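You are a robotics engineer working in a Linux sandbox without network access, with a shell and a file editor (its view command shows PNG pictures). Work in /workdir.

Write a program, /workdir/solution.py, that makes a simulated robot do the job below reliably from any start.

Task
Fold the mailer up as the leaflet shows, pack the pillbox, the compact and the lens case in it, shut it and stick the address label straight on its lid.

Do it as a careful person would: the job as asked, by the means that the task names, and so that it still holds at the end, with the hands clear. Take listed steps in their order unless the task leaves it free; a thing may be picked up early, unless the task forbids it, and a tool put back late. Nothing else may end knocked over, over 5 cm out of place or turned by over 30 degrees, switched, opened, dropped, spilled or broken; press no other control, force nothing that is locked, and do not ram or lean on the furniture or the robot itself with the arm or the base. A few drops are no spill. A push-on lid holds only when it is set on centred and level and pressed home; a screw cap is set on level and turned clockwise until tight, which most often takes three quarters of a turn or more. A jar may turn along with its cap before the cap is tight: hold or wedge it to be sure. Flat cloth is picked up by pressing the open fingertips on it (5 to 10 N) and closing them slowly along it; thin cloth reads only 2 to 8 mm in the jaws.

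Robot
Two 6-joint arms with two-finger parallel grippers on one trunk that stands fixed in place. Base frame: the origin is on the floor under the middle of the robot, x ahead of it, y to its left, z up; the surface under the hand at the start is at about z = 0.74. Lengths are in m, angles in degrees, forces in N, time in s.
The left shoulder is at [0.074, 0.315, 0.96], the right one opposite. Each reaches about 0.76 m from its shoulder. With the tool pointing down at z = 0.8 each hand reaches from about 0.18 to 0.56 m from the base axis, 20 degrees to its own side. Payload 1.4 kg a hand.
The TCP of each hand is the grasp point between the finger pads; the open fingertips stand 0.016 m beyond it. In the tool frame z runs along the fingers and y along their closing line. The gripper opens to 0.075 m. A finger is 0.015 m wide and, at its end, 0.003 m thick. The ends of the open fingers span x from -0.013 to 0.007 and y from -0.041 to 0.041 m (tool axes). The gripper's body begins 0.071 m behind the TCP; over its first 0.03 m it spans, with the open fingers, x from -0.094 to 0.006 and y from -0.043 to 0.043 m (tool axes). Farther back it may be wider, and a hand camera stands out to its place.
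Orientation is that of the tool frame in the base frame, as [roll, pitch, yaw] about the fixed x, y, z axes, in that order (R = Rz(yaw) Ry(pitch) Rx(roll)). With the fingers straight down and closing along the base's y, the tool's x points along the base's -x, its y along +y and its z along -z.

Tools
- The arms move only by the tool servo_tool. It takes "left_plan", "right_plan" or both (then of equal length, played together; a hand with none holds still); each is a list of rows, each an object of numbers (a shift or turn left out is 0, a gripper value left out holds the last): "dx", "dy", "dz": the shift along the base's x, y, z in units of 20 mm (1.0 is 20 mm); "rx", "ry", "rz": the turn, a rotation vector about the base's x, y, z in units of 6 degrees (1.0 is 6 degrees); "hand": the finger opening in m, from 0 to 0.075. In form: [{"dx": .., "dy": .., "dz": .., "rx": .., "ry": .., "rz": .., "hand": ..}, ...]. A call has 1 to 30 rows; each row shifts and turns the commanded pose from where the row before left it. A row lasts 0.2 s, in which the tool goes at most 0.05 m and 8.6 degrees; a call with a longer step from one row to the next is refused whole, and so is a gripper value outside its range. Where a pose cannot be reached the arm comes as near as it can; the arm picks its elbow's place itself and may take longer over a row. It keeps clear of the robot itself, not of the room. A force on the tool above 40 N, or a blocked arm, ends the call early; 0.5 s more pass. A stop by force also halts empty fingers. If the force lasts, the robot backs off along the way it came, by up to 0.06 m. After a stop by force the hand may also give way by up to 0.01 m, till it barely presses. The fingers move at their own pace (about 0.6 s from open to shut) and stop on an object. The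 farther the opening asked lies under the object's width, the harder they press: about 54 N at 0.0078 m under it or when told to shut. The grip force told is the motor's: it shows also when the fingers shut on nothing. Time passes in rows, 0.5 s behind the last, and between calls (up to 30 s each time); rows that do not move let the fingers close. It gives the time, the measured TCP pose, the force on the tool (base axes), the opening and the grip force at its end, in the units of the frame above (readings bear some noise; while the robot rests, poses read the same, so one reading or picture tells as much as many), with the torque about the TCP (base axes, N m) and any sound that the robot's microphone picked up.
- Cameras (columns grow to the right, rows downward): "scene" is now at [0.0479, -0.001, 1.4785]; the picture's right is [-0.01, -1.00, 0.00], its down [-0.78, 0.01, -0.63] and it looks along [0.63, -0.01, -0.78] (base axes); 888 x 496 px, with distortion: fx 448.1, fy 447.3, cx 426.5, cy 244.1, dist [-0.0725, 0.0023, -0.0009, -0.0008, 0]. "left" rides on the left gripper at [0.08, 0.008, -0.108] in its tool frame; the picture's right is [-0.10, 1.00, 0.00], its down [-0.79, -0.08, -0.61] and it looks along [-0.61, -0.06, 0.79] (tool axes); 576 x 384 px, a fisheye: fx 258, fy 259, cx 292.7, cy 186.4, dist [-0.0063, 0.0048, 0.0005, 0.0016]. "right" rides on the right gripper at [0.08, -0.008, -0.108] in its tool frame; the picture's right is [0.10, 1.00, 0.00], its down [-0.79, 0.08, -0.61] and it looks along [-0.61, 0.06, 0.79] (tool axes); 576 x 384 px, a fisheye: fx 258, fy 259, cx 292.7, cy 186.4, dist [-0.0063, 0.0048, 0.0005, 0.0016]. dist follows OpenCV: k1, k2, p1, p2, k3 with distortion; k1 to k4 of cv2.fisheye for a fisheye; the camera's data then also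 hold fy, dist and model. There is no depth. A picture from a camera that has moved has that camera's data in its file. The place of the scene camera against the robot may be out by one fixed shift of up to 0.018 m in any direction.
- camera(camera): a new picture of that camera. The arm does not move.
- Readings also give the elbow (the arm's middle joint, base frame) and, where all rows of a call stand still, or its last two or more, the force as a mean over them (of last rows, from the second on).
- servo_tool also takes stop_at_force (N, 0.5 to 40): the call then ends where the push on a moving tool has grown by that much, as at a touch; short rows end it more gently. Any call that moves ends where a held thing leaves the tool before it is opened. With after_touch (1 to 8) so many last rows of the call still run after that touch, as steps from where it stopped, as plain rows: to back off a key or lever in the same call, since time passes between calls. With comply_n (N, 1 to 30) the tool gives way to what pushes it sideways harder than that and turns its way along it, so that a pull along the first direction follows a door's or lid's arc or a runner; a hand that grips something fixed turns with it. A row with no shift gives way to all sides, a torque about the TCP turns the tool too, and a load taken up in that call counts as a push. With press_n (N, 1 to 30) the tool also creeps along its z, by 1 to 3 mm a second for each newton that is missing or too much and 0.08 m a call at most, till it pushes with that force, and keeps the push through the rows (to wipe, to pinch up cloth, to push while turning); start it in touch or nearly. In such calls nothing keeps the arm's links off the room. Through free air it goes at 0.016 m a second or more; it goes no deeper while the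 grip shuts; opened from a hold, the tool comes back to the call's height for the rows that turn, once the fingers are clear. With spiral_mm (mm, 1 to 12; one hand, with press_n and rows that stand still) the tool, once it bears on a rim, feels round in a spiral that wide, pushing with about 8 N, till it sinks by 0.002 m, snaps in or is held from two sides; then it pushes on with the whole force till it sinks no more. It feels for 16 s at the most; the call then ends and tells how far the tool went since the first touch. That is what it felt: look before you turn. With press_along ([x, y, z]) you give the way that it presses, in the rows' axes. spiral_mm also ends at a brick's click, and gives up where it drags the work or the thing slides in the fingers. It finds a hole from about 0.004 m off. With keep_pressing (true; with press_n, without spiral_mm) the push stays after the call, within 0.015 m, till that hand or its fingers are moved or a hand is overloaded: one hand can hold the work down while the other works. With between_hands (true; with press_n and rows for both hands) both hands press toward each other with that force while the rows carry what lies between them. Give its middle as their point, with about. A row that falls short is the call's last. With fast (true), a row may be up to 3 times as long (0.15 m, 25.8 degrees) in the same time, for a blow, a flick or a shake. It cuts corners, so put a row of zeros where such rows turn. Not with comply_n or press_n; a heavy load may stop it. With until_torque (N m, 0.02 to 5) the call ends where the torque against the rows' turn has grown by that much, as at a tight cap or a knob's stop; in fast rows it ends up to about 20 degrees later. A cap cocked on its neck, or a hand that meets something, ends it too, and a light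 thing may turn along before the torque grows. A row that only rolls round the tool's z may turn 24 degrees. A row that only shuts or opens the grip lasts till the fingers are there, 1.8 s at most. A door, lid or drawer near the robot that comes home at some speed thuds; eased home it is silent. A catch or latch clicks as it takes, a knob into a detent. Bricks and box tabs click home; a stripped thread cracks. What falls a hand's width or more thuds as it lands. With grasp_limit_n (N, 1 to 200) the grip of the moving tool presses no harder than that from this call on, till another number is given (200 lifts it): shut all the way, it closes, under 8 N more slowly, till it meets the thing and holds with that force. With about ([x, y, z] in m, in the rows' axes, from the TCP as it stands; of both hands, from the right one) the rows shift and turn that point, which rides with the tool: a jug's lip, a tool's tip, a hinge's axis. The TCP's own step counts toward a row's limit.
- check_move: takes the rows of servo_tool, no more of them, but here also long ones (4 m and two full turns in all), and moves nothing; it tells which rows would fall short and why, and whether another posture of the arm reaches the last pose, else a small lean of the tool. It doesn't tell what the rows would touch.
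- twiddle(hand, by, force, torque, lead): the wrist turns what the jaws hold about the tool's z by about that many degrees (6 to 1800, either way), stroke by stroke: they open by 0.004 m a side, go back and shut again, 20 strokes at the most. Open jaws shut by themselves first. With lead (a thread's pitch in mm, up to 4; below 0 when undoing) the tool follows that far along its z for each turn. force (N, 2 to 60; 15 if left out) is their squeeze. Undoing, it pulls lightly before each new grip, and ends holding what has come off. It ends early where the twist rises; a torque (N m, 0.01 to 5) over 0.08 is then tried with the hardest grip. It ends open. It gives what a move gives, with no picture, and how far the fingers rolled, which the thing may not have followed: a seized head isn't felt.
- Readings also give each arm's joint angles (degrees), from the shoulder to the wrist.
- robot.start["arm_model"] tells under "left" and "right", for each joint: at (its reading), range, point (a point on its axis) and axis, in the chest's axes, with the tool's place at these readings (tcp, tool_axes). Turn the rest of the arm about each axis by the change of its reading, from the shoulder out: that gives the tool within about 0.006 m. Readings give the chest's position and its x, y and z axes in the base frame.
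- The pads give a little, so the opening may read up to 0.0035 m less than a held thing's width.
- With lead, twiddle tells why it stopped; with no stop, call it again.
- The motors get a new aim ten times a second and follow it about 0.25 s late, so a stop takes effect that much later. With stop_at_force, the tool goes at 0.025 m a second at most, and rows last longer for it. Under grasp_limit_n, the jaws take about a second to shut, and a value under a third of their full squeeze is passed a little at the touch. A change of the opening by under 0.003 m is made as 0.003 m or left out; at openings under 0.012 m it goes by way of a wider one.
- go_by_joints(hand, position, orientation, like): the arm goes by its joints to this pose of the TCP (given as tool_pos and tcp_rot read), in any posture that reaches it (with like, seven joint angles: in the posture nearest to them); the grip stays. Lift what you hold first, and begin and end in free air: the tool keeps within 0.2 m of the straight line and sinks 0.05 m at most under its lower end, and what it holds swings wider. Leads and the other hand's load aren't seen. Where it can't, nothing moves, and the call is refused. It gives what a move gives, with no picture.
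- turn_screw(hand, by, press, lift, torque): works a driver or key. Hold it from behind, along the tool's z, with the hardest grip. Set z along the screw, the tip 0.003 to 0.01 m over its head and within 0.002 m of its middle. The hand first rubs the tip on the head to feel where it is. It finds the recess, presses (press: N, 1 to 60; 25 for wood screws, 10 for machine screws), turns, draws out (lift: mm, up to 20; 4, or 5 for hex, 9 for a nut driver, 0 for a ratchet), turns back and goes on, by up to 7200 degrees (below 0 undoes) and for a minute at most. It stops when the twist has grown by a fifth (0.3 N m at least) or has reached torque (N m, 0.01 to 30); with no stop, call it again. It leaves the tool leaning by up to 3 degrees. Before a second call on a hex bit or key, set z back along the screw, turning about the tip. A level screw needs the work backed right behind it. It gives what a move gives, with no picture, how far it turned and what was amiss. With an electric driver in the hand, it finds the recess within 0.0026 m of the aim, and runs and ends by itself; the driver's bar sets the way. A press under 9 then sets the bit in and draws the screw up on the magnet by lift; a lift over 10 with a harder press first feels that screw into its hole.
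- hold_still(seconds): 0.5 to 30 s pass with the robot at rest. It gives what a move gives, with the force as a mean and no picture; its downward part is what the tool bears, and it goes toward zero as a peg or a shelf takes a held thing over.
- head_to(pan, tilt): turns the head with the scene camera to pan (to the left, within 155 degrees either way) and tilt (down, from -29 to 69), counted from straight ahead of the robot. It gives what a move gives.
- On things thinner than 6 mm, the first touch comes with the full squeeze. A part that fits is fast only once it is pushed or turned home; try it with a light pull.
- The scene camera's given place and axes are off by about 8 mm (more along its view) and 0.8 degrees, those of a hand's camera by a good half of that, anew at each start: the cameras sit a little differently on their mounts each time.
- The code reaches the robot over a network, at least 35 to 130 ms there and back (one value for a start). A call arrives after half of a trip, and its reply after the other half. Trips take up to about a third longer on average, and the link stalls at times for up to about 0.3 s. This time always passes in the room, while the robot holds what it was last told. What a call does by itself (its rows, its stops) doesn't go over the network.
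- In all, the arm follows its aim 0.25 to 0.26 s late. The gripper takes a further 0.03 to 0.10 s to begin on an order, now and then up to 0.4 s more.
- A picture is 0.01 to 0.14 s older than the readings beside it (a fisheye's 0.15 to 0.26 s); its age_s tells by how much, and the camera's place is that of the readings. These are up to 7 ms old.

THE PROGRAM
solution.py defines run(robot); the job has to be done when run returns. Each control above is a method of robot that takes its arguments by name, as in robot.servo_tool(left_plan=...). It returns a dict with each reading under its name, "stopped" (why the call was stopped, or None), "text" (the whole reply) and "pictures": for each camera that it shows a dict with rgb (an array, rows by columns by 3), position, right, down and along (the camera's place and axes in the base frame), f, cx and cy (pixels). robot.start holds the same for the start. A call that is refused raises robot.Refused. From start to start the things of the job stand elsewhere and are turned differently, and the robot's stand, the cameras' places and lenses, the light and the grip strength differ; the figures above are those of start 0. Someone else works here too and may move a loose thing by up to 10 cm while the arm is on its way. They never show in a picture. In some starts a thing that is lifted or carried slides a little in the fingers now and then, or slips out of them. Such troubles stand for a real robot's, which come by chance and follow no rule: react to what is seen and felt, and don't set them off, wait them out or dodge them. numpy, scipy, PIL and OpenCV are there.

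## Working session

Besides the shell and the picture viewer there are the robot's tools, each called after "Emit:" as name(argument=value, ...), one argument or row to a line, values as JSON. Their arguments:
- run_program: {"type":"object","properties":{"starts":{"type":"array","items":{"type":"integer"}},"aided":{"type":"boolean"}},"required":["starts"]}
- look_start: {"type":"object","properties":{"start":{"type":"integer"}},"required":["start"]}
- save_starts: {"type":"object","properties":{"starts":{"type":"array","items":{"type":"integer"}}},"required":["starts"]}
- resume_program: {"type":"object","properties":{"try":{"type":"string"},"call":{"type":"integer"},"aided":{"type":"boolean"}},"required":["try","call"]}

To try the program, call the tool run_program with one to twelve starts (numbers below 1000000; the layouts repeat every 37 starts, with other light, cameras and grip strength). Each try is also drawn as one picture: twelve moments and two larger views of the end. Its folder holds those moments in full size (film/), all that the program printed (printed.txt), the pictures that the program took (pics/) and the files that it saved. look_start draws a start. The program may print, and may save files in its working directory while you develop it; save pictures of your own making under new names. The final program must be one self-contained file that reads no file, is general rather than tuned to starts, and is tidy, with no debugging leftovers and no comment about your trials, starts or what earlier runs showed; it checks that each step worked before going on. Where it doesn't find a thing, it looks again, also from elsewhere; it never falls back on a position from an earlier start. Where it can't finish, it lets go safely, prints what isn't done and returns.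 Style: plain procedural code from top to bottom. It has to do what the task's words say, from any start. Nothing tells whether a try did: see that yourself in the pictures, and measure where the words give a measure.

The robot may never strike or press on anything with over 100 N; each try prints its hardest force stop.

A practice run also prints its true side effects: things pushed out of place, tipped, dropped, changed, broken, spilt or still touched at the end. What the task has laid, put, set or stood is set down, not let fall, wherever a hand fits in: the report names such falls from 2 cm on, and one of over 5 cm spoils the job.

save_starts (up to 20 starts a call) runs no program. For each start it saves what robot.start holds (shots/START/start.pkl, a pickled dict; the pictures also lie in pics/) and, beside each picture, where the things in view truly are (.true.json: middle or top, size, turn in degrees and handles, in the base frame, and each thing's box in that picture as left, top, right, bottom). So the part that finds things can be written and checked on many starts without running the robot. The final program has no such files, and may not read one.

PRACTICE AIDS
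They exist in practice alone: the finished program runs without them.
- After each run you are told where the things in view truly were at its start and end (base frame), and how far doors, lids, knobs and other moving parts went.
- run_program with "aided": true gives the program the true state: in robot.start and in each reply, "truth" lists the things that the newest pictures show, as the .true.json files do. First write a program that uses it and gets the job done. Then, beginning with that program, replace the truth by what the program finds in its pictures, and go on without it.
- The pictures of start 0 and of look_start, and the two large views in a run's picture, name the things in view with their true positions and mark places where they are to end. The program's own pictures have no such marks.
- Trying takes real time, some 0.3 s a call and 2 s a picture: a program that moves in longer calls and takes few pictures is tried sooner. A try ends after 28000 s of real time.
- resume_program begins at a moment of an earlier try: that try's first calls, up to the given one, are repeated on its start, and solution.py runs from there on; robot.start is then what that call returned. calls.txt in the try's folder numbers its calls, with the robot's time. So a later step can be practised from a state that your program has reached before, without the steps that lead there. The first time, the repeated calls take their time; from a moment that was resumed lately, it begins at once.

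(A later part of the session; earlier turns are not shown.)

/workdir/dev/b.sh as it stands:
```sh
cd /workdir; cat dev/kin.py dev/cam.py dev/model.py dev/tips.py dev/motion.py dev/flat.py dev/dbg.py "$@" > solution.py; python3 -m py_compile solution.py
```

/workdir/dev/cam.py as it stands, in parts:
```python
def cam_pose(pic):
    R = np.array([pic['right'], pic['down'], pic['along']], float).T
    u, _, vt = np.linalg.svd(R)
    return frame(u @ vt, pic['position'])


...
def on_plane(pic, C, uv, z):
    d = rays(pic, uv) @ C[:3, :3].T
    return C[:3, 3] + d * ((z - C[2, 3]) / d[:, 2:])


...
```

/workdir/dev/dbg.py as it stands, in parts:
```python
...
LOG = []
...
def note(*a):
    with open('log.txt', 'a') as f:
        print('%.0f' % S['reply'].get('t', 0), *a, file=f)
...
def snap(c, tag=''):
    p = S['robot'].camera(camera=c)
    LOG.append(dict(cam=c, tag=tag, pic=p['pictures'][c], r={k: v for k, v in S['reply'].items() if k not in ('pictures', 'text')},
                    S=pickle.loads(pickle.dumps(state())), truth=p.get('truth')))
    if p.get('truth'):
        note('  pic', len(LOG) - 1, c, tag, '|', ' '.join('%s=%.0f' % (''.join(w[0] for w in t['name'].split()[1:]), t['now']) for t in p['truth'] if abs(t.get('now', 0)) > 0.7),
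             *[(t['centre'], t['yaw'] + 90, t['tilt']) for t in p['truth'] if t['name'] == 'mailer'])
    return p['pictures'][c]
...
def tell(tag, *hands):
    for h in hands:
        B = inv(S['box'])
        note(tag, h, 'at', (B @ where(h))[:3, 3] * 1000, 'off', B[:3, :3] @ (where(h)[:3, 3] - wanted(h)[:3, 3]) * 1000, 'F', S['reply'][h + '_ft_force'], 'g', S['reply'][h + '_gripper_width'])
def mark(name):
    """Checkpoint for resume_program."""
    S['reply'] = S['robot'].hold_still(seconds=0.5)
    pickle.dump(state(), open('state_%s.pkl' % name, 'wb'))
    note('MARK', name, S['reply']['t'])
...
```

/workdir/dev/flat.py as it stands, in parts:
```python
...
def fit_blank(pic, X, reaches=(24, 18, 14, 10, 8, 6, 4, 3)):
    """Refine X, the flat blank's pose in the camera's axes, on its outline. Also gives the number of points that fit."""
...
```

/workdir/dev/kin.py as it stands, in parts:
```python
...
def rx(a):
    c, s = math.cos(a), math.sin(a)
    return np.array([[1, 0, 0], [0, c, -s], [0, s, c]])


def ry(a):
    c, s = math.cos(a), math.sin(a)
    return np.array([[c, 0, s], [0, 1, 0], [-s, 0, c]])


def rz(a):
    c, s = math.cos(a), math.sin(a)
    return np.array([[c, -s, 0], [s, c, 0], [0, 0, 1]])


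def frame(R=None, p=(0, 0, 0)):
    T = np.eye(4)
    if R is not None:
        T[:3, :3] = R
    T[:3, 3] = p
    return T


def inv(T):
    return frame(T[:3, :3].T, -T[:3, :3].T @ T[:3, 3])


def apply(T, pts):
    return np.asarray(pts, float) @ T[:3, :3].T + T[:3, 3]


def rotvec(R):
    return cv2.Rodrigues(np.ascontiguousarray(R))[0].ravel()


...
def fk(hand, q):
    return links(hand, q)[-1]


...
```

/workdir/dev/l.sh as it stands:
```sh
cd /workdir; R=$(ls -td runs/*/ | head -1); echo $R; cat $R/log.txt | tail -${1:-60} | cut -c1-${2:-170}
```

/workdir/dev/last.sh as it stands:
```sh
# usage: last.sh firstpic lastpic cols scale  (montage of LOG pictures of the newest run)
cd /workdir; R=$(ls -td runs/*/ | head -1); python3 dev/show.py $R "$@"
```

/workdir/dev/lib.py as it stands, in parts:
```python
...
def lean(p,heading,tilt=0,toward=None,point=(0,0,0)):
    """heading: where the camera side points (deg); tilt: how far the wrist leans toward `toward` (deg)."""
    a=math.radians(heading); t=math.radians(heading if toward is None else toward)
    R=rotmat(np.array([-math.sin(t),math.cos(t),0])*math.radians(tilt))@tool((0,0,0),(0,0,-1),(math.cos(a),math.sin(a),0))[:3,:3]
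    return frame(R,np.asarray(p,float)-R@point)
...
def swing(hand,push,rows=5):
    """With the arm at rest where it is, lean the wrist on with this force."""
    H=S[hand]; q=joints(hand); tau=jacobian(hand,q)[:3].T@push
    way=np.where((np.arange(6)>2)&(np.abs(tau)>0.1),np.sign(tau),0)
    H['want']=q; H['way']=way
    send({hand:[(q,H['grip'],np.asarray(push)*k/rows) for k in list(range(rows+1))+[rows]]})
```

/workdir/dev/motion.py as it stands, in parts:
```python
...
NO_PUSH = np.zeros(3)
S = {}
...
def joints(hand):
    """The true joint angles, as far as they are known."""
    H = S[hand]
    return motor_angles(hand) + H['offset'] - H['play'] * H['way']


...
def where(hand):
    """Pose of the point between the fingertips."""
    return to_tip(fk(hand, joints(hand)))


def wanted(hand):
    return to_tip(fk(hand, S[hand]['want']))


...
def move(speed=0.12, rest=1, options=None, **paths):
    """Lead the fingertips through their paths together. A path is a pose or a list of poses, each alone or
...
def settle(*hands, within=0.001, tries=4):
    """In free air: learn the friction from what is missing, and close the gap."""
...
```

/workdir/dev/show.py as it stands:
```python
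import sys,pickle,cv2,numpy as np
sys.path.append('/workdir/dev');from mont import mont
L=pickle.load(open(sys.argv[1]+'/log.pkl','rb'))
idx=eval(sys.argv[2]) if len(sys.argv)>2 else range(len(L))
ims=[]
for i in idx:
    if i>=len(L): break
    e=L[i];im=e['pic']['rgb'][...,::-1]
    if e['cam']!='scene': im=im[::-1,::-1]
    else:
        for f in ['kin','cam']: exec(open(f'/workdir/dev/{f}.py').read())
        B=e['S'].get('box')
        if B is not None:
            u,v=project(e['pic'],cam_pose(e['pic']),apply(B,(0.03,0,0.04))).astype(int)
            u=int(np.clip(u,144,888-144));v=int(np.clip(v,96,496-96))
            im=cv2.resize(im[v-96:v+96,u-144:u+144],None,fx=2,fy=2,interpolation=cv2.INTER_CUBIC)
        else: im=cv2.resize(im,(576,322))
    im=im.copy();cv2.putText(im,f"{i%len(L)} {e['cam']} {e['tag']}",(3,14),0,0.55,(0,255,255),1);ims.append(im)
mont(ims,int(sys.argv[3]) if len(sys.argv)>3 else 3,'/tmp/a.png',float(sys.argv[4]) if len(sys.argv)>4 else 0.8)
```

View /tmp/a.png

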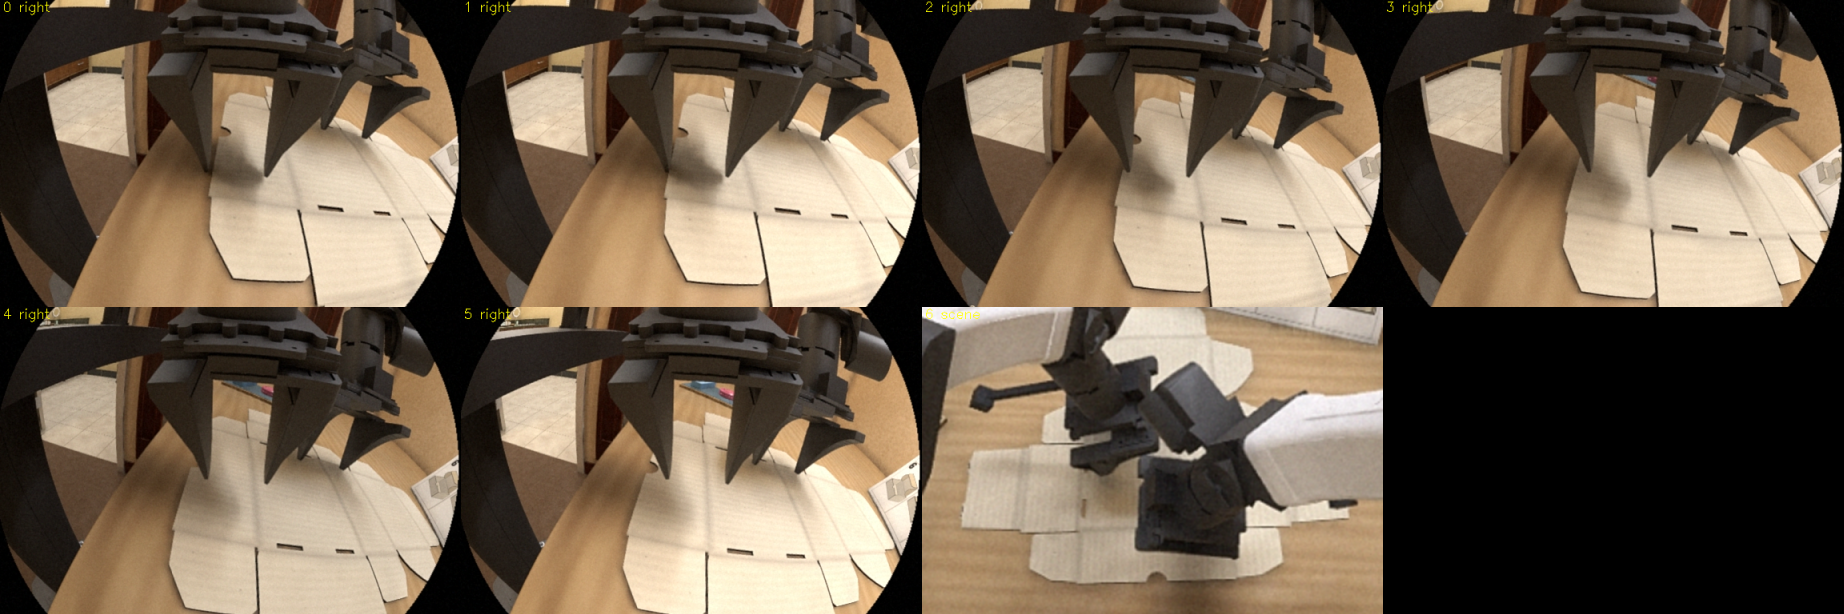

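```bash
cd /workdir; cat > dev/exp6.py <<'E'
FROM='008_start0/state_cal'
def ang(name):
    return ([t['now'] for t in LOG[-1]['truth'] if t['name']=='mailer '+name]+[np.nan])[0]
def work():
    B=S['box']
    hold=lambda z:B@lean((0.05,0.06,z),90,20,100)
    move(left=[(hold(0.1),0.07),hold(0.02)]);settle('left')
    move(left=[hold(0.0015),(None,None,(0,0,-14))],speed=0.03);tell('hold','left')
    w=0.04
    for tilt,tow,gap,F in [(20,245,0.002,4),(20,245,0.001,6),(15,270,0.001,5),(25,230,0.001,5)]:
        note('TRY',tilt,tow,gap,F)
        f=lambda x,z:B@lean((x,-0.06,z),270,tilt,tow,(0.005,w/2,0))
        x=-0.1195-gap
        move(right=[(f(x,0.04),w,NO_PUSH),f(x,0.008)]);settle('right');tell('above','right')
        move(right=[f(x,-0.003)],speed=0.01);tell('table','right')
        swing('right',np.array([1.2,0,0]));tell('edge','right')
        swing('right',np.array([F,0,-1]));tell('edge','right')
        snap('right')
        T=wanted('right')
        for a in (1,3,5,8,12,20):
            a=math.radians(a)
            move(right=frame(None,B[:3,:3]@(0.063*(1-math.cos(a)),0,0.063*math.sin(a)))@T,speed=0.005);tell('lift','right')
            snap('right')
            if (where('right')-wanted('right'))[0,3]>0.008: break
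        else: break
    snap('scene')
    mark('lift')
E
sh dev/b.sh dev/lib.py dev/exp6.py
```

```text
(no output)
```

Emit:
resume_program(
  try="008_start0",
  call=41,
  aided=true,
)

```text
start 0: the program ran to its end; ended at 142 s after 56 calls; force stops 0; side effects: lp box is still touched; picture: runs/013_start0/film.png
truly, at the start (base frame, m): mailer middle [0.463, 0.016, 0.741], turned -89.0 degrees; pillbox middle [0.403, 0.433, 0.759], turned 62.0 degrees; mailer inside top [0.467, 0.016, 0.743], turned -89.0 degrees; compact middle [0.474, 0.395, 0.758], turned 62.0 degrees; lens case middle [0.544, 0.357, 0.758], turned 62.0 degrees; address label middle [0.436, -0.342, 0.815], turned -82.0 degrees; label feeder middle [0.474, -0.336, 0.777], turned -82.0 degrees; mailer right inner wall middle [0.466, -0.173, 0.741], turned to 0.0 degrees (shut 90.0, open 0.0); mailer right wall top middle [0.465, -0.139, 0.741], turned to 0.0 degrees (shut 90.0, open 0.0); mailer right front ear middle [0.378, -0.095, 0.741], turned to -0.0 degrees (shut 90.0, open 0.0); lost property board middle [0.478, 0.392, 0.745], turned 62.0 degrees; mailer right outer wall middle [0.465, -0.104, 0.741], turned to -0.0 degrees (shut 90.0, open 0.0)
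truly, at the end (base frame, m): mailer middle [0.465, 0.015, 0.741], turned -88.0 degrees; pillbox middle [0.403, 0.433, 0.759], turned 62.0 degrees; mailer inside top [0.469, 0.015, 0.743], turned -88.0 degrees; compact middle [0.474, 0.395, 0.758], turned 62.0 degrees; lens case middle [0.544, 0.357, 0.758], turned 62.0 degrees; address label middle [0.436, -0.342, 0.815], turned -82.0 degrees; mailer left back ear middle [0.548, 0.128, 0.742], turned to 0.0 degrees (shut 90.0, open 0.0); mailer right front ear middle [0.382, -0.098, 0.742], turned to 0.0 degrees (shut 90.0, open 0.0); mailer front wall middle [0.377, 0.012, 0.741], turned to 0.0 degrees (shut 90.0, open 0.0); mailer left outer wall middle [0.461, 0.135, 0.742], turned to 0.0 degrees (shut 90.0, open 0.0); mailer back wall middle [0.553, 0.018, 0.741], turned to 0.0 degrees (shut 90.0, open 0.0); mailer left wall top middle [0.46, 0.17, 0.742], turned to -0.0 degrees (shut 90.0, open 0.0); mailer right outer wall middle [0.469, -0.105, 0.742], turned to 0.0 degrees (shut 90.0, open 0.0); mailer left lid wing middle [0.636, 0.121, 0.742], turned to 0.0 degrees (shut 90.0, open 0.0); mailer left inner wall middle [0.458, 0.204, 0.742], turned to -0.0 degrees (shut 90.0, open 0.0); mailer right wall top middle [0.471, -0.14, 0.742], turned to 0.0 degrees (shut 90.0, open 0.0)
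truly, parts that move: mailer right inner wall turns from 90 (shut) to 0 (open) degrees: 0 at the start, 0 to 0 on the way, 0 at the end; mailer right wall top turns from 90 (shut) to 0 (open) degrees: 0 at the start, 0 to 0 on the way, 0 at the end; mailer right front ear turns from 90 (shut) to 0 (open) degrees: -0 at the start, -0 to -0 on the way, 0 at the end; mailer right outer wall turns from 90 (shut) to 0 (open) degrees: -0 at the start, -0 to -0 on the way, 0 at the end; mailer left inner wall turns from 90 (shut) to 0 (open) degrees: 0 at the start, 0 to 0 on the way, -0 at the end; mailer left front ear turns from 90 (shut) to 0 (open) degrees: -0 at the start, -0 to -0 on the way, 0 at the end; mailer left wall top turns from 90 (shut) to 0 (open) degrees: 0 at the start, 0 to 0 on the way, -0 at the end; mailer left outer wall turns from 90 (shut) to 0 (open) degrees: -0 at the start, -0 to -0 on the way, 0 at the end
```

```bash
cd /workdir; sh dev/l.sh; sh dev/last.sh "range(0,8)" 4 0.8
```

```text
runs/013_start0/
80 hold left at [48.4 59.3  3.5] off [-1.6 -0.7  2. ] F [0.1, 2.7, 17.8] g 0.0698
80 TRY 20 245 0.002 4
90 above right at [-102.1  -57.    12.5] off [-0.3 -1.3  0.1] F [0.1, 0.0, -5.0] g 0.04
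92 table right at [-99.6 -54.2   6.9] off [2.2 1.5 5.4] F [1.4, -2.0, 6.8] g 0.04
94 edge right at [-98.6 -55.6   6.8] off [ 1.  -1.4 -0.1] F [-0.6, -0.7, -0.5] g 0.04
96 edge right at [-94.7 -56.3   7.9] off [ 3.9 -0.6  1.1] F [-0.7, 1.0, 1.6] g 0.0403
96   pic 0 right  |  ([0.463, 0.016, 0.741], 1.0, 0)
97 lift right at [-77.4 -50.   16.1] off [21.1  5.6  8.2] F [-0.2, 0.6, -4.7] g 0.04
97   pic 1 right  |  ([0.463, 0.016, 0.741], 1.0, 0)
97 TRY 20 245 0.001 6
103 above right at [-101.3  -55.2   12.1] off [-0.5  0.5 -0.3] F [-6.4, -3.7, 3.0] g 0.04
105 table right at [-97.8 -53.    7.3] off [3.  2.7 5.8] F [-1.1, 1.3, 6.2] g 0.04
107 edge right at [-97.1 -53.5   7.3] off [ 0.7 -0.6  0. ] F [0.0, -0.4, -0.4] g 0.04
109 edge right at [-63.8 -47.8  17.3] off [33.3  5.7 10. ] F [-1.3, 0.8, -2.6] g 0.04
109   pic 2 right  |  ([0.463, 0.016, 0.741], 1.0, 0)
110 lift right at [-58.6 -44.5  25.2] off [38.6  9.1 16.8] F [-1.5, 0.7, -5.0] g 0.04
110   pic 3 right  |  ([0.463, 0.016, 0.741], 1.0, 0)
110 TRY 15 270 0.001 5
117 above right at [-101.8  -55.5    9.1] off [-1.3 -0.3 -0.2] F [7.7, 5.3, -4.2] g 0.04
119 table right at [-102.4  -54.9    3.2] off [-1.9  0.2  4.9] F [-1.9, -2.7, 7.1] g 0.04
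121 edge right at [-101.4  -56.3    3.2] off [ 1.  -1.4 -0. ] F [-1.9, -1.1, -0.2] g 0.04
123 edge right at [-96.5 -56.8   3.6] off [ 4.9 -0.5  0.4] F [-3.5, -0.2, 0.5] g 0.0403
123   pic 4 right  |  ([0.464, 0.015, 0.741], 1.0, 0)
124 lift right at [-96.3 -56.8   3.4] off [ 5.1 -0.5 -0.8] F [-2.7, 2.0, -3.9] g 0.0403
124   pic 5 right  |  ([0.464, 0.015, 0.741], 1.0, 0)
126 lift right at [-73.4 -53.3  13.9] off [28.   3.   7.4] F [1.5, 1.8, -4.1] g 0.04
126   pic 6 right  |  ([0.464, 0.015, 0.741], 1.0, 0)
126 TRY 25 230 0.001 5
132 above right at [-103.2  -57.3   13.7] off [-1.7 -1.1 -1.3] F [-0.8, 1.2, 3.0] g 0.04
134 table right at [-102.3  -57.2    7.3] off [-0.8 -1.1  3.3] F [-0.8, -0.8, 9.0] g 0.04
136 edge right at [-98.8 -57.4   8.2] off [ 3.5 -0.1  0.8] F [-0.3, -1.3, -0.9] g 0.04
138 edge right at [-96.6 -58.1   8.9] off [ 2.2 -0.7  0.8] F [-5.6, -0.1, 0.8] g 0.0403
138   pic 7 right  |  ([0.464, 0.015, 0.741], 2.0, 0)
139 lift right at [-96.4 -58.3   8.7] off [ 2.4 -0.9 -0.6] F [-3.3, 2.2, -6.3] g 0.0403
139   pic 8 right  |  ([0.465, 0.015, 0.741], 2.0, 0)
141 lift right at [-76.6 -55.7  23.9] off [22.1  1.7 12.4] F [-0.2, 1.6, -4.9] g 0.04
141   pic 9 right  |  ([0.465, 0.015, 0.741], 2.0, 0)
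141   pic 10 scene  |  ([0.465, 0.015, 0.741], 2.0, 0)
142 MARK lift 142.2
```

```bash
cd /workdir; cat >> dev/lib.py <<'E'
def pose(p,heading,pitch=0,roll=0,point=(0,0,0)):
    """heading: where the camera side points; pitch: wrist leans to the camera side; roll: wrist leans to the tool's +y."""
    R=rz(math.radians(heading))@rx(math.pi+math.radians(roll))@ry(-math.radians(pitch))
    return frame(R,np.asarray(p,float)-R@point)
def ang(name):
    return ([t['now'] for t in LOG[-1]['truth'] if t['name']=='mailer '+name]+[np.nan])[0]
def tellp(tag,h,pt):
    B=inv(S['box']);a=apply(B@where(h),pt)
    note(tag,h,'pt',a*1000,'off',(a-apply(B@wanted(h),pt))*1000,'F',S['reply'][h+'_ft_force'],'g',S['reply'][h+'_gripper_width'])
E
cat > dev/exp6.py <<'E'
FROM='008_start0/state_cal'
def work():
    B=S['box']
    hold=lambda z:B@lean((0.05,0.06,z),90,20,100)
    move(left=[(hold(0.1),0.07),hold(0.02)]);settle('left')
    move(left=[hold(0.0015),(None,None,(0,0,-14))],speed=0.03);tell('hold','left')
    w=0.06;pt=(0.007,w/2,0)
    for pitch,roll,gap,F in [(15,5,0.004,2.5),(15,5,0.004,4),(3,5,0.004,3),(15,8,0.003,1.5)]:
        note('TRY',pitch,roll,gap,F)
        f=lambda x,z:B@pose((x,-0.07,z),270,pitch,roll,pt)
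        x=-0.1195-gap
        move(right=[(f(x,0.03),w,NO_PUSH),f(x,0.004)],speed=0.06);tellp('above','right',pt)
        dx=x-apply(inv(B)@where('right'),pt)[0]
        move(right=[f(x+dx,-0.004)],speed=0.01);tellp('table','right',pt)
        swing('right',np.array([1.5,0,0]));tellp('edge','right',pt)
        swing('right',np.array([F,0,-0.5]));tellp('edge','right',pt)
        snap('right')
        T=wanted('right')
        for a in (1,2,4,8,12,20):
            a=math.radians(a)
            move(right=frame(None,B[:3,:3]@(0.063*(1-math.cos(a)),0,0.063*math.sin(a)))@T,speed=0.005);tellp('lift','right',pt)
            snap('right')
            if (where('right')-wanted('right'))[0,3]>0.008: break
        else: break
    snap('scene')
    mark('lift')
E
sh dev/b.sh dev/lib.py dev/exp6.py
```

```text
(no output)
```

Emit:
resume_program(
  try="008_start0",
  call=41,
  aided=true,
)

```text
start 0: the program ran to its end; ended at 146 s after 61 calls; force stops 0; side effects: lp box is still touched; picture: runs/014_start0/film.png
truly, at the start (base frame, m): mailer middle [0.463, 0.016, 0.741], turned -89.0 degrees; pillbox middle [0.403, 0.433, 0.759], turned 62.0 degrees; mailer inside top [0.467, 0.016, 0.743], turned -89.0 degrees; compact middle [0.474, 0.395, 0.758], turned 62.0 degrees; lens case middle [0.544, 0.357, 0.758], turned 62.0 degrees; address label middle [0.436, -0.342, 0.815], turned -82.0 degrees; label feeder middle [0.474, -0.336, 0.777], turned -82.0 degrees; mailer right inner wall middle [0.466, -0.173, 0.741], turned to 0.0 degrees (shut 90.0, open 0.0); mailer right wall top middle [0.465, -0.139, 0.741], turned to 0.0 degrees (shut 90.0, open 0.0); mailer right front ear middle [0.378, -0.095, 0.741], turned to -0.0 degrees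 (shut 90.0, open 0.0); lost property board middle [0.478, 0.392, 0.745], turned 62.0 degrees; mailer right outer wall middle [0.465, -0.104, 0.741], turned to -0.0 degrees (shut 90.0, open 0.0)
truly, at the end (base frame, m): mailer middle [0.464, 0.015, 0.741], turned -89.0 degrees; pillbox middle [0.403, 0.433, 0.759], turned 62.0 degrees; mailer inside top [0.468, 0.015, 0.743], turned -89.0 degrees; compact middle [0.474, 0.395, 0.758], turned 62.0 degrees; lens case middle [0.544, 0.357, 0.758], turned 62.0 degrees; address label middle [0.436, -0.342, 0.815], turned -82.0 degrees; mailer right front ear middle [0.38, -0.097, 0.742], turned to -0.0 degrees (shut 90.0, open 0.0); mailer left back ear middle [0.548, 0.127, 0.741], turned to 0.0 degrees (shut 90.0, open 0.0); mailer front wall middle [0.376, 0.013, 0.742], turned to 1.3 degrees (shut 90.0, open 0.0); mailer left outer wall middle [0.461, 0.135, 0.741], turned to 0.0 degrees (shut 90.0, open 0.0); mailer back wall middle [0.552, 0.017, 0.741], turned to 0.0 degrees (shut 90.0, open 0.0); mailer left wall top middle [0.46, 0.17, 0.742], turned to -0.0 degrees (shut 90.0, open 0.0); mailer right outer wall middle [0.467, -0.105, 0.741], turned to -0.0 degrees (shut 90.0, open 0.0); mailer right wall top middle [0.468, -0.14, 0.741], turned to -0.0 degrees (shut 90.0, open 0.0); mailer left lid wing middle [0.636, 0.12, 0.741], turned to 0.0 degrees (shut 90.0, open 0.0); mailer left inner wall middle [0.459, 0.204, 0.742], turned to -0.0 degrees (shut 90.0, open 0.0)
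truly, parts that move: mailer right inner wall turns from 90 (shut) to 0 (open) degrees: 0 at the start, 0 to 0 on the way, 0 at the end; mailer right wall top turns from 90 (shut) to 0 (open) degrees: 0 at the start, 0 to 0 on the way, -0 at the end; mailer right front ear turns from 90 (shut) to 0 (open) degrees: -0 at the start, -0 to -0 on the way, -0 at the end; mailer right outer wall turns from 90 (shut) to 0 (open) degrees: -0 at the start, -0 to -0 on the way, -0 at the end; mailer left inner wall turns from 90 (shut) to 0 (open) degrees: 0 at the start, 0 to 0 on the way, -0 at the end; mailer left front ear turns from 90 (shut) to 0 (open) degrees: -0 at the start, -0 to -0 on the way, 0 at the end; mailer left wall top turns from 90 (shut) to 0 (open) degrees: 0 at the start, 0 to 0 on the way, -0 at the end; mailer left outer wall turns from 90 (shut) to 0 (open) degrees: -0 at the start, -0 to -0 on the way, 0 at the end
```

```bash
cd /workdir; sh dev/l.sh 70 | sed 's/ *(\[0.*//' ; sh dev/last.sh "range(0,8)" 4 0.8
```

```text
runs/014_start0/
80 hold left at [50.1 61.2  3.3] off [0.1 1.2 1.8] F [3.1, 0.3, 18.5] g 0.0698
80 TRY 15 5 0.004 2.5
89 above right pt [-126.9  -73.5    2. ] off [-3.4 -3.5 -2. ] F [0.1, -0.2, 3.8] g 0.06
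91 table right pt [-126.   -73.5   -1.2] off [-5.9 -3.5  2.8] F [-8.3, -5.9, 7.5] g 0.06
93 edge right pt [-124.5  -74.2   -0.9] off [ 1.5 -0.6  0.3] F [0.1, 0.3, 0.1] g 0.06
95 edge right pt [-119.   -74.1   -0.8] off [5.5 0.1 0.1] F [0.3, 0.8, -0.5] g 0.06
95   pic 0 right  |
96 lift right pt [-118.8  -74.6    0.2] off [ 5.7 -0.4  0. ] F [-0.2, 1.7, -6.4] g 0.0602
96   pic 1 right  | fw=1
98 lift right pt [-118.8  -74.6    1.1] off [ 5.7 -0.5 -0.2] F [-1.3, 0.3, -7.2] g 0.0602
98   pic 2 right  | fw=2
99 lift right pt [-117.7  -74.6    5.2] off [ 6.6 -0.4  1.7] F [0.4, 2.5, -4.8] g 0.06
99   pic 3 right  | fw=1
101 lift right pt [-110.8  -70.6   14.3] off [13.1  3.5  6.4] F [-0.9, 1.2, -4.3] g 0.06
101   pic 4 right  | fw=1
101 TRY 15 5 0.004 4
103 above right pt [-126.8  -74.     2. ] off [-3.3 -4.  -2. ] F [0.2, -1.7, 4.1] g 0.06
105 table right pt [-122.9  -70.    -1.3] off [-2.7  0.   2.7] F [-9.2, -5.9, 5.3] g 0.06
107 edge right pt [-120.1  -70.6   -1.1] off [ 2.7 -0.7  0.2] F [0.7, -0.2, -0.5] g 0.06
109 edge right pt [-117.7  -71.4   -0.8] off [ 2.4 -0.8  0.3] F [-1.5, 1.8, -0.7] g 0.0602
109   pic 5 right  | fw=1
110 lift right pt [-117.7  -71.8   -0.9] off [ 2.5 -1.1 -0.9] F [-3.3, -0.5, -6.2] g 0.0602
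110   pic 6 right  | fw=1
112 lift right pt [-117.3  -72.     0.7] off [ 2.8 -1.3 -0.4] F [-3.3, -0.2, -6.1] g 0.0602
112   pic 7 right  | fw=2
113 lift right pt [-117.2  -72.2    1.6] off [ 2.8 -1.6 -1.7] F [-1.9, 0.4, -6.6] g 0.0602
113   pic 8 right  | fw=3
115 lift right pt [-98.3 -67.5  17. ] off [21.2  3.2  9.4] F [0.1, 0.6, -4.0] g 0.06
115   pic 9 right  |
115 TRY 3 5 0.004 3
118 above right pt [-124.7  -73.1    3.2] off [-1.2 -3.1 -0.8] F [1.3, -1.4, 4.0] g 0.06
120 table right pt [-124.8  -73.    -0.4] off [-2.5 -3.   3.6] F [-3.5, -2.0, 7.3] g 0.06
122 edge right pt [-120.5  -74.4   -0.2] off [ 4.3 -1.4  0.2] F [0.3, 0.7, -0.8] g 0.06
124 edge right pt [-117.1  -74.6   -0.4] off [ 3.3 -0.3 -0.2] F [-2.7, -0.4, -0.4] g 0.0602
124   pic 10 right  |
125 lift right pt [-116.9  -74.9    0.3] off [ 3.5 -0.5 -0.6] F [0.8, 2.8, -5.4] g 0.0602
125   pic 11 right  | fw=1
126 lift right pt [-117.1  -74.9    0.6] off [ 3.4 -0.5 -1.4] F [-2.4, -0.4, -5.8] g 0.0602
126   pic 12 right  | fw=2
128 lift right pt [-117.   -74.7    2.6] off [ 3.3 -0.4 -1.5] F [-2.9, -1.3, -6.8] g 0.0602
128   pic 13 right  | fw=3
130 lift right pt [-106.9  -72.8   15.1] off [12.9  1.6  6.6] F [-0.5, 1.3, -3.8] g 0.06
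130   pic 14 right  |
130 TRY 15 8 0.003 1.5
132 above right pt [-127.3  -70.4    3.1] off [-4.8 -0.4 -0.9] F [0.1, 1.7, 3.6] g 0.06
134 table right pt [-125.3  -70.8   -1. ] off [-7.7 -0.8  3. ] F [-8.3, -6.3, 7.4] g 0.0602
136 edge right pt [-118.3  -70.4   -0.4] off [7.1 0.4 0.6] F [-0.4, -0.3, -1.5] g 0.06
138 edge right pt [-117.2  -71.1   -0.3] off [ 1.1 -0.7  0.1] F [-0.1, 1.1, -0.2] g 0.06
138   pic 15 right  |
139 lift right pt [-117.3  -71.4    1.3] off [ 1.  -1.1  0.6] F [0.0, 0.0, -5.8] g 0.06
139   pic 16 right  | fw=2
141 lift right pt [-114.3  -71.6    6.2] off [ 4.  -1.2  4.4] F [-0.7, 0.6, -4.1] g 0.06
141   pic 17 right  | fw=1
142 lift right pt [-112.5  -70.4    7.1] off [5.7 0.  3.1] F [-0.2, 1.4, -6.4] g 0.06
142   pic 18 right  | fw=1
144 lift right pt [-108.1  -66.8   12.6] off [9.6 3.6 4.2] F [-0.5, 1.0, -5.6] g 0.06
144   pic 19 right  | fw=1
144   pic 20 scene  | fw=1
146 MARK lift 145.8
```

```bash
cd /workdir; cat > dev/t8.py <<'E'
import pickle
for f in ['kin','cam']: exec(open(f'/workdir/dev/{f}.py').read())
s=pickle.load(open('shots/0/start.pkl','rb'));p=s['pictures']['scene']
print(on_plane(p,cam_pose(p),[(100,403),(430,399),(750,393),(416,312)],0.74).round(3))
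E
python3 dev/t8.py
cat > dev/exp7.py <<'E'
FROM='008_start0/state_cal'
def work():
    B=S['box']
    hold=lambda x,z:B@lean((x,0.06,z),90,15,100)
    move(left=[(hold(0.01,0.1),0.07),hold(0.01,0.02)]);settle('left')
    move(left=[hold(0.01,0.0015),(None,None,(0,0,-6))],speed=0.03);tell('hold','left')
    move(left=[(hold(-0.08,0.0015),None,(-2,0,-6))],speed=0.03);tell('drag','left')
    move(left=[(None,None,NO_PUSH),hold(-0.08,0.08)],speed=0.03);tell('drag','left')
    settle('left')
    pic=snap('left');snap('scene')
    m=[t for t in LOG[-1]['truth'] if t['name']=='mailer'][0]
    G=frame(rz(np.radians(m['yaw']+90)),[m['centre'][0]-0.0075,m['centre'][1]+0.004,0.7415])
    C=fk('left',joints('left'))@S['left']['eye']
    X,n,part,info=fit_blank(pic,inv(C)@G)
    T=C@X;note(n,part,T[:3,3]*1000,np.degrees(rotvec(T[:3,:3])))
    S['box']=B=frame(rz(rotvec(T[:3,:3])[2]),[T[0,3],T[1,3],0.7415])
    hold=lambda z:B@lean((0.04,0.07,z),90,25,80)
    move(left=[(hold(0.06),0.02),hold(0.02)]);settle('left')
    move(left=[hold(0.0015),(None,None,(0,0,-10))],speed=0.03);tell('hold','left')
    mark('over')
    w=0.075;pt=(0.002,w/2,0)
    f=lambda x,z,roll=30:B@pose((x,-0.06,z),270,10,roll,pt)
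    move(right=[(f(-0.135,0.06),w),f(-0.135,-0.02)],speed=0.08);settle('right');tellp('out','right',pt)
    snap('right')
    move(right=f(-0.116,-0.018),speed=0.02);tellp('in','right',pt);snap('right')
    for a in (5,10,15,20,30,40,50):
        a=math.radians(a);r=0.063
        move(right=f(-0.0565-r*math.cos(a)+0.008,r*math.sin(a)-0.014),speed=0.02);tellp('lift','right',pt)
        snap('right')
    snap('scene')
    move(right=f(-0.14,0.03),speed=0.02);snap('right')
    mark('lift')
E
sh dev/b.sh dev/lib.py dev/exp7.py
```

```text
[[ 0.298  0.555  0.74 ]
 [ 0.311 -0.01   0.74 ]
 [ 0.304 -0.567  0.74 ]
 [ 0.479  0.014  0.74 ]]
```

Emit:
resume_program(
  try="008_start0",
  call=41,
  aided=true,
)

```text
start 0: the program ran to its end; ended at 127 s after 45 calls; force stops 0; side effects: lp box is still touched; picture: runs/015_start0/film.png
truly, at the start (base frame, m): mailer middle [0.463, 0.016, 0.741], turned -89.0 degrees; pillbox middle [0.403, 0.433, 0.759], turned 62.0 degrees; mailer inside top [0.467, 0.016, 0.743], turned -89.0 degrees; compact middle [0.474, 0.395, 0.758], turned 62.0 degrees; lens case middle [0.544, 0.357, 0.758], turned 62.0 degrees; address label middle [0.436, -0.342, 0.815], turned -82.0 degrees; label feeder middle [0.474, -0.336, 0.777], turned -82.0 degrees; mailer right inner wall middle [0.466, -0.173, 0.741], turned to 0.0 degrees (shut 90.0, open 0.0); mailer right wall top middle [0.465, -0.139, 0.741], turned to 0.0 degrees (shut 90.0, open 0.0); mailer right front ear middle [0.378, -0.095, 0.741], turned to -0.0 degrees (shut 90.0, open 0.0); lost property board middle [0.478, 0.392, 0.745], turned 62.0 degrees; mailer right outer wall middle [0.465, -0.104, 0.741], turned to -0.0 degrees (shut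 90.0, open 0.0)
truly, at the end (base frame, m): mailer middle [0.411, 0.017, 0.742], turned -83.0 degrees; pillbox middle [0.403, 0.433, 0.759], turned 62.0 degrees; mailer inside top [0.415, 0.017, 0.743], turned -83.0 degrees; lens case middle [0.544, 0.357, 0.758], turned 62.0 degrees; address label middle [0.436, -0.342, 0.815], turned -82.0 degrees; mailer left back ear middle [0.485, 0.136, 0.742], turned to 0.0 degrees (shut 90.0, open 0.0); mailer left outer wall middle [0.397, 0.136, 0.742], turned to 0.0 degrees (shut 90.0, open 0.0); mailer right front ear middle [0.337, -0.102, 0.742], turned to 0.0 degrees (shut 90.0, open 0.0); mailer left wall top middle [0.393, 0.171, 0.742], turned to -0.0 degrees (shut 90.0, open 0.0); mailer back wall middle [0.499, 0.027, 0.741], turned to 0.0 degrees (shut 90.0, open 0.0); mailer front wall middle [0.324, 0.007, 0.742], turned to 0.0 degrees (shut 90.0, open 0.0); mailer left inner wall middle [0.39, 0.205, 0.742], turned to -0.0 degrees (shut 90.0, open 0.0); mailer left front ear middle [0.312, 0.116, 0.742], turned to 0.0 degrees (shut 90.0, open 0.0); mailer left lid wing middle [0.573, 0.136, 0.742], turned to 0.0 degrees (shut 90.0, open 0.0); mailer right outer wall middle [0.425, -0.102, 0.742], turned to -0.0 degrees (shut 90.0, open 0.0); mailer lid middle [0.584, 0.037, 0.742], turned to -0.0 degrees (shut 90.0, open 0.0)
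truly, parts that move: mailer right inner wall turns from 90 (shut) to 0 (open) degrees: 0 at the start, 0 to 0 on the way, 0 at the end; mailer right wall top turns from 90 (shut) to 0 (open) degrees: 0 at the start, 0 to 0 on the way, -0 at the end; mailer right front ear turns from 90 (shut) to 0 (open) degrees: -0 at the start, -0 to -0 on the way, 0 at the end; mailer right outer wall turns from 90 (shut) to 0 (open) degrees: -0 at the start, -0 to -0 on the way, -0 at the end; mailer left inner wall turns from 90 (shut) to 0 (open) degrees: 0 at the start, 0 to 0 on the way, -0 at the end; mailer left front ear turns from 90 (shut) to 0 (open) degrees: -0 at the start, -0 to -0 on the way, 0 at the end; mailer left wall top turns from 90 (shut) to 0 (open) degrees: 0 at the start, 0 to 0 on the way, -0 at the end; mailer left outer wall turns from 90 (shut) to 0 (open) degrees: -0 at the start, -0 to -0 on the way, 0 at the end
```

```bash
cd /workdir; sh dev/l.sh 70 ; sh dev/last.sh "[0,1,2,3,5,8,10,11]" 4 0.8
```

```text
runs/015_start0/
81 hold left at [11.2 59.5  4.5] off [ 1.2 -0.5  3. ] F [1.3, 0.8, 11.0] g 0.07
84 drag left at [-76.5  59.3   4.8] off [ 3.5 -0.7  3.3] F [8.5, -2.5, 2.9] g 0.0698
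88 drag left at [-76.2  60.1  81.1] off [3.8 0.1 1.1] F [0.9, 1.9, -4.7] g 0.07
92   pic 0 left  |  ([0.411, 0.017, 0.742], 7.0, 0)
92   pic 1 scene  |  ([0.411, 0.017, 0.742], 7.0, 0)
92 234 0.924901185770751 [402.5  21.3 741.3] [0.2 0.6 6.8]
98 hold left at [40.1 70.   3.4] off [ 0.1 -0.   1.9] F [-0.7, -1.5, 15.6] g 0.0203
100 MARK over 99.5
110 out right pt [-135.5  -61.1  -20.8] off [-0.5 -1.1 -0.8] F [1.8, -1.1, 3.3] g 0.075
110   pic 2 right  |  ([0.411, 0.017, 0.742], 7.0, 0)
112 in right pt [-128.5  -58.3  -20.5] off [-12.5   1.7  -2.5] F [-7.7, -4.2, 6.1] g 0.075
112   pic 3 right  |  ([0.411, 0.017, 0.742], 7.0, 0)
114 lift right pt [-128.2  -59.5  -19.4] off [-16.9   0.5 -10.8] F [-2.8, 0.1, -8.2] g 0.075
114   pic 4 right  |  ([0.411, 0.017, 0.742], 7.0, 0)
115 lift right pt [-128.6  -61.   -13.6] off [-18.   -1.  -10.5] F [-4.7, 0.2, -7.7] g 0.075
115   pic 5 right  |  ([0.411, 0.017, 0.742], 7.0, 0)
116 lift right pt [-128.5  -61.7   -9.4] off [-19.2  -1.7 -11.7] F [-3.4, 0.6, -8.6] g 0.075
116   pic 6 right  |  ([0.411, 0.017, 0.742], 7.0, 0)
118 lift right pt [-128.2  -62.3   -5.3] off [-20.5  -2.3 -12.9] F [-3.1, 1.3, -8.3] g 0.075
118   pic 7 right  |  ([0.411, 0.017, 0.742], 7.0, 0)
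119 lift right pt [-111.3  -59.3   13.9] off [-8.2  0.7 -3.6] F [-0.7, 1.4, -4.2] g 0.075
119   pic 8 right  |  ([0.411, 0.017, 0.742], 7.0, 0)
121 lift right pt [-101.4  -55.9   22.7] off [-4.6  4.1 -3.8] F [-1.3, 0.1, -5.9] g 0.075
121   pic 9 right  |  ([0.411, 0.017, 0.742], 7.0, 0)
122 lift right pt [-93.1 -57.4  31.4] off [-4.1  2.6 -2.8] F [-1.3, -0.6, -5.5] g 0.075
122   pic 10 right  |  ([0.411, 0.017, 0.742], 7.0, 0)
122   pic 11 scene  |  ([0.411, 0.017, 0.742], 7.0, 0)
126   pic 12 right  |  ([0.411, 0.017, 0.742], 7.0, 0)
127 MARK lift 127.3
```

View /tmp/a.png

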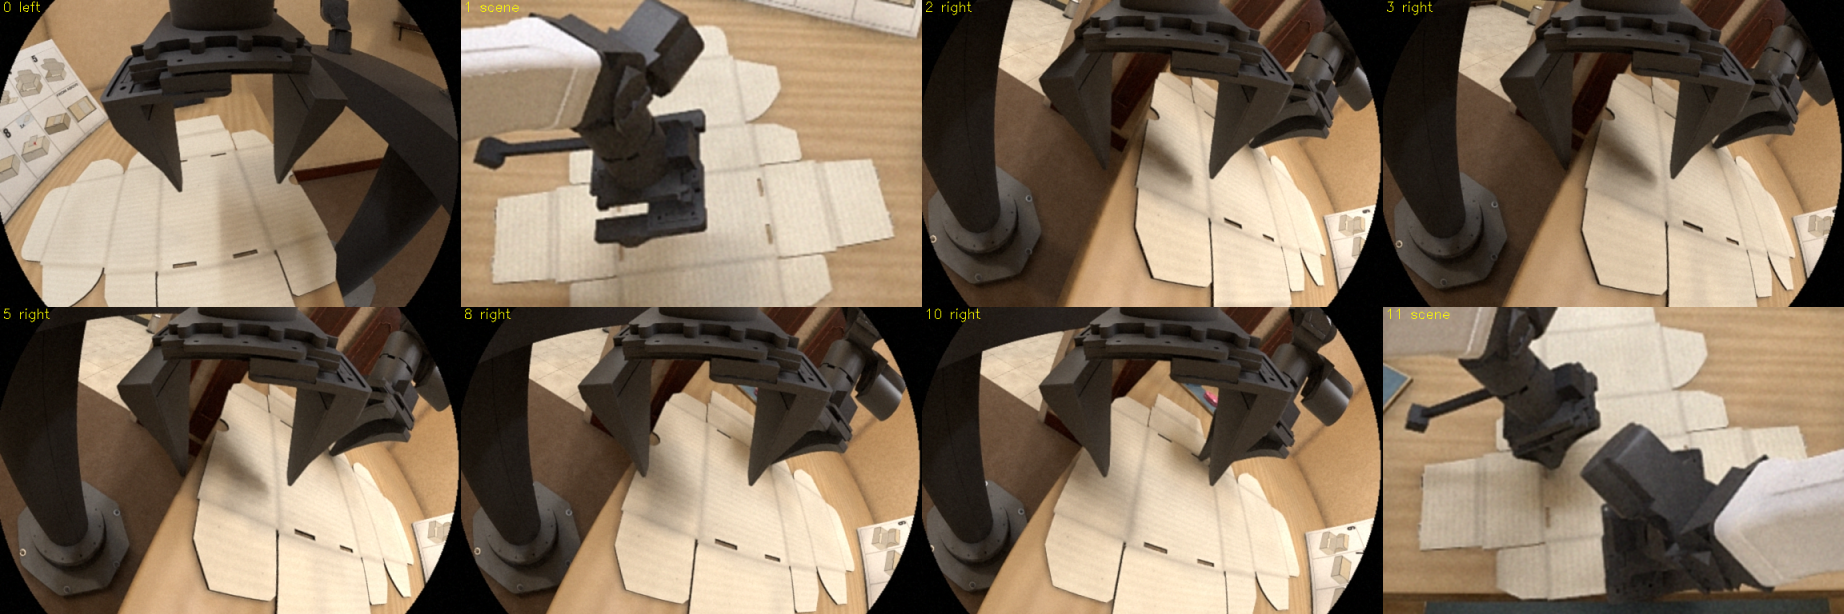

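```bash
cd /workdir; cat >> dev/lib.py <<'E'
def refit(hand,tag=''):
    pic=snap(hand,tag)
    m=[t for t in LOG[-1]['truth'] if t['name']=='mailer'][0]
    G=frame(rz(np.radians(m['yaw']+90)),[m['centre'][0]-0.0075,m['centre'][1]+0.004,0.7415])
    C=fk(hand,joints(hand))@S[hand]['eye']
    X,n,part,info=fit_blank(pic,inv(C)@G)
    T=C@X;note('fit',n,round(part,2),T[:3,3]*1000,np.degrees(rotvec(T[:3,:3])))
    S['box']=frame(rz(rotvec(T[:3,:3])[2]),[T[0,3],T[1,3],0.7415])
    return S['box']
E
cat > dev/exp7.py <<'E'
FROM='015_start0/state_over'
def work():
    B=S['box']
    T=wanted('left');up=lambda T,d:frame(None,d)@T
    move(left=[(None,None,NO_PUSH),up(T,(0,0,0.03))],speed=0.04)
    for F,d,g,y in ((14,0.025,0.07,0.0),(3,0.025,0.07,0.0)):
        hold=lambda x,z:B@pose((x,y,z),90,15,0)
        move(left=[(hold(0.04,0.03),g),hold(0.04,0.01)])
        move(left=[hold(0.04,0.0015),(None,None,(0,0,-F))],speed=0.03);tell('hold','left')
        move(left=[(hold(0.04-d,0.0015),None,(-F/2,0,-F))],speed=0.02);tell('drag','left')
        move(left=[(None,None,NO_PUSH),hold(0.04-d,0.08)],speed=0.03)
        B=refit('left')
    hold=lambda z:B@lean((0.04,0.07,z),90,25,80)
    move(left=[(hold(0.06),0.02),hold(0.02)]);settle('left')
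    move(left=[hold(0.0015),(None,None,(0,0,-10))],speed=0.03);tell('hold','left')
    mark('over')
    w=0.075;pt=(0.002,w/2,0)
    f=lambda x,z,roll=30:B@pose((x,-0.06,z),270,10,roll,pt)
    move(right=[(f(-0.135,0.06),w),f(-0.135,-0.02)],speed=0.08);settle('right');tellp('out','right',pt)
    snap('right')
    move(right=f(-0.116,-0.018),speed=0.02);tellp('in','right',pt);snap('right')
    for a in (5,10,15,20,30,40,50):
        a=math.radians(a);r=0.063
        move(right=f(-0.0565-r*math.cos(a)+0.012,r*math.sin(a)-0.016),speed=0.02);tellp('lift','right',pt)
        snap('right')
    snap('scene')
    move(right=f(-0.14,0.03),speed=0.02);snap('right')
    mark('lift')
E
sh dev/b.sh dev/lib.py dev/exp7.py; grep hold_still runs/015_start0/calls.txt
```

```text
41 69.2 s hold_still
60 99.5 s hold_still
86 127.3 s hold_still
```

Emit:
resume_program(
  try="015_start0",
  call=60,
  aided=true,
)

```text
start 0: the program ran to its end; ended at 158 s after 44 calls; force stops 0; side effects: lp box is still touched; picture: runs/016_start0/film.png
truly, at the start (base frame, m): mailer middle [0.463, 0.016, 0.741], turned -89.0 degrees; pillbox middle [0.403, 0.433, 0.759], turned 62.0 degrees; mailer inside top [0.467, 0.016, 0.743], turned -89.0 degrees; compact middle [0.474, 0.395, 0.758], turned 62.0 degrees; lens case middle [0.544, 0.357, 0.758], turned 62.0 degrees; address label middle [0.436, -0.342, 0.815], turned -82.0 degrees; label feeder middle [0.474, -0.336, 0.777], turned -82.0 degrees; mailer right inner wall middle [0.466, -0.173, 0.741], turned to 0.0 degrees (shut 90.0, open 0.0); mailer right wall top middle [0.465, -0.139, 0.741], turned to 0.0 degrees (shut 90.0, open 0.0); mailer right front ear middle [0.378, -0.095, 0.741], turned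 to -0.0 degrees (shut 90.0, open 0.0); lost property board middle [0.478, 0.392, 0.745], turned 62.0 degrees; mailer right outer wall middle [0.465, -0.104, 0.741], turned to -0.0 degrees (shut 90.0, open 0.0)
truly, at the end (base frame, m): mailer middle [0.389, 0.014, 0.742], turned -79.0 degrees; pillbox middle [0.403, 0.433, 0.759], turned 62.0 degrees; mailer inside top [0.393, 0.014, 0.743], turned -79.0 degrees; compact middle [0.474, 0.395, 0.758], turned 62.0 degrees; lens case middle [0.544, 0.357, 0.758], turned 62.0 degrees; address label middle [0.436, -0.342, 0.815], turned -82.0 degrees; mailer left outer wall middle [0.366, 0.131, 0.741], turned to -0.0 degrees (shut 90.0, open 0.0); mailer left back ear middle [0.453, 0.138, 0.742], turned to 0.8 degrees (shut 90.0, open 0.0); mailer left wall top middle [0.359, 0.166, 0.742], turned to 0.1 degrees (shut 90.0, open 0.0); mailer front wall middle [0.303, -0.003, 0.742], turned to -0.0 degrees (shut 90.0, open 0.0); mailer back wall middle [0.475, 0.03, 0.742], turned to 0.2 degrees (shut 90.0, open 0.0); mailer left inner wall middle [0.353, 0.199, 0.742], turned to 0.0 degrees (shut 90.0, open 0.0); mailer right front ear middle [0.325, -0.111, 0.742], turned to 0.5 degrees (shut 90.0, open 0.0); mailer left front ear middle [0.283, 0.105, 0.742], turned to 0.0 degrees (shut 90.0, open 0.0); mailer left lid wing middle [0.541, 0.145, 0.742], turned to 0.9 degrees (shut 90.0, open 0.0); mailer lid middle [0.56, 0.047, 0.742], turned to -0.2 degrees (shut 90.0, open 0.0)
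truly, parts that move: mailer right inner wall turns from 90 (shut) to 0 (open) degrees: 0 at the start, 0 to 0 on the way, 0 at the end; mailer right wall top turns from 90 (shut) to 0 (open) degrees: 0 at the start, 0 to 0 on the way, -0 at the end; mailer right front ear turns from 90 (shut) to 0 (open) degrees: -0 at the start, -0 to 0.5 on the way, 0.5 at the end; mailer right outer wall turns from 90 (shut) to 0 (open) degrees: -0 at the start, -0 to 0.7 on the way, 0.7 at the end; mailer left inner wall turns from 90 (shut) to 0 (open) degrees: 0 at the start, 0 to 0 on the way, 0 at the end; mailer left front ear turns from 90 (shut) to 0 (open) degrees: -0 at the start, -0 to -0 on the way, 0 at the end; mailer left wall top turns from 90 (shut) to 0 (open) degrees: 0 at the start, 0 to 0.1 on the way, 0.1 at the end; mailer left outer wall turns from 90 (shut) to 0 (open) degrees: -0 at the start, -0 to 5.7 on the way, -0 at the end
```

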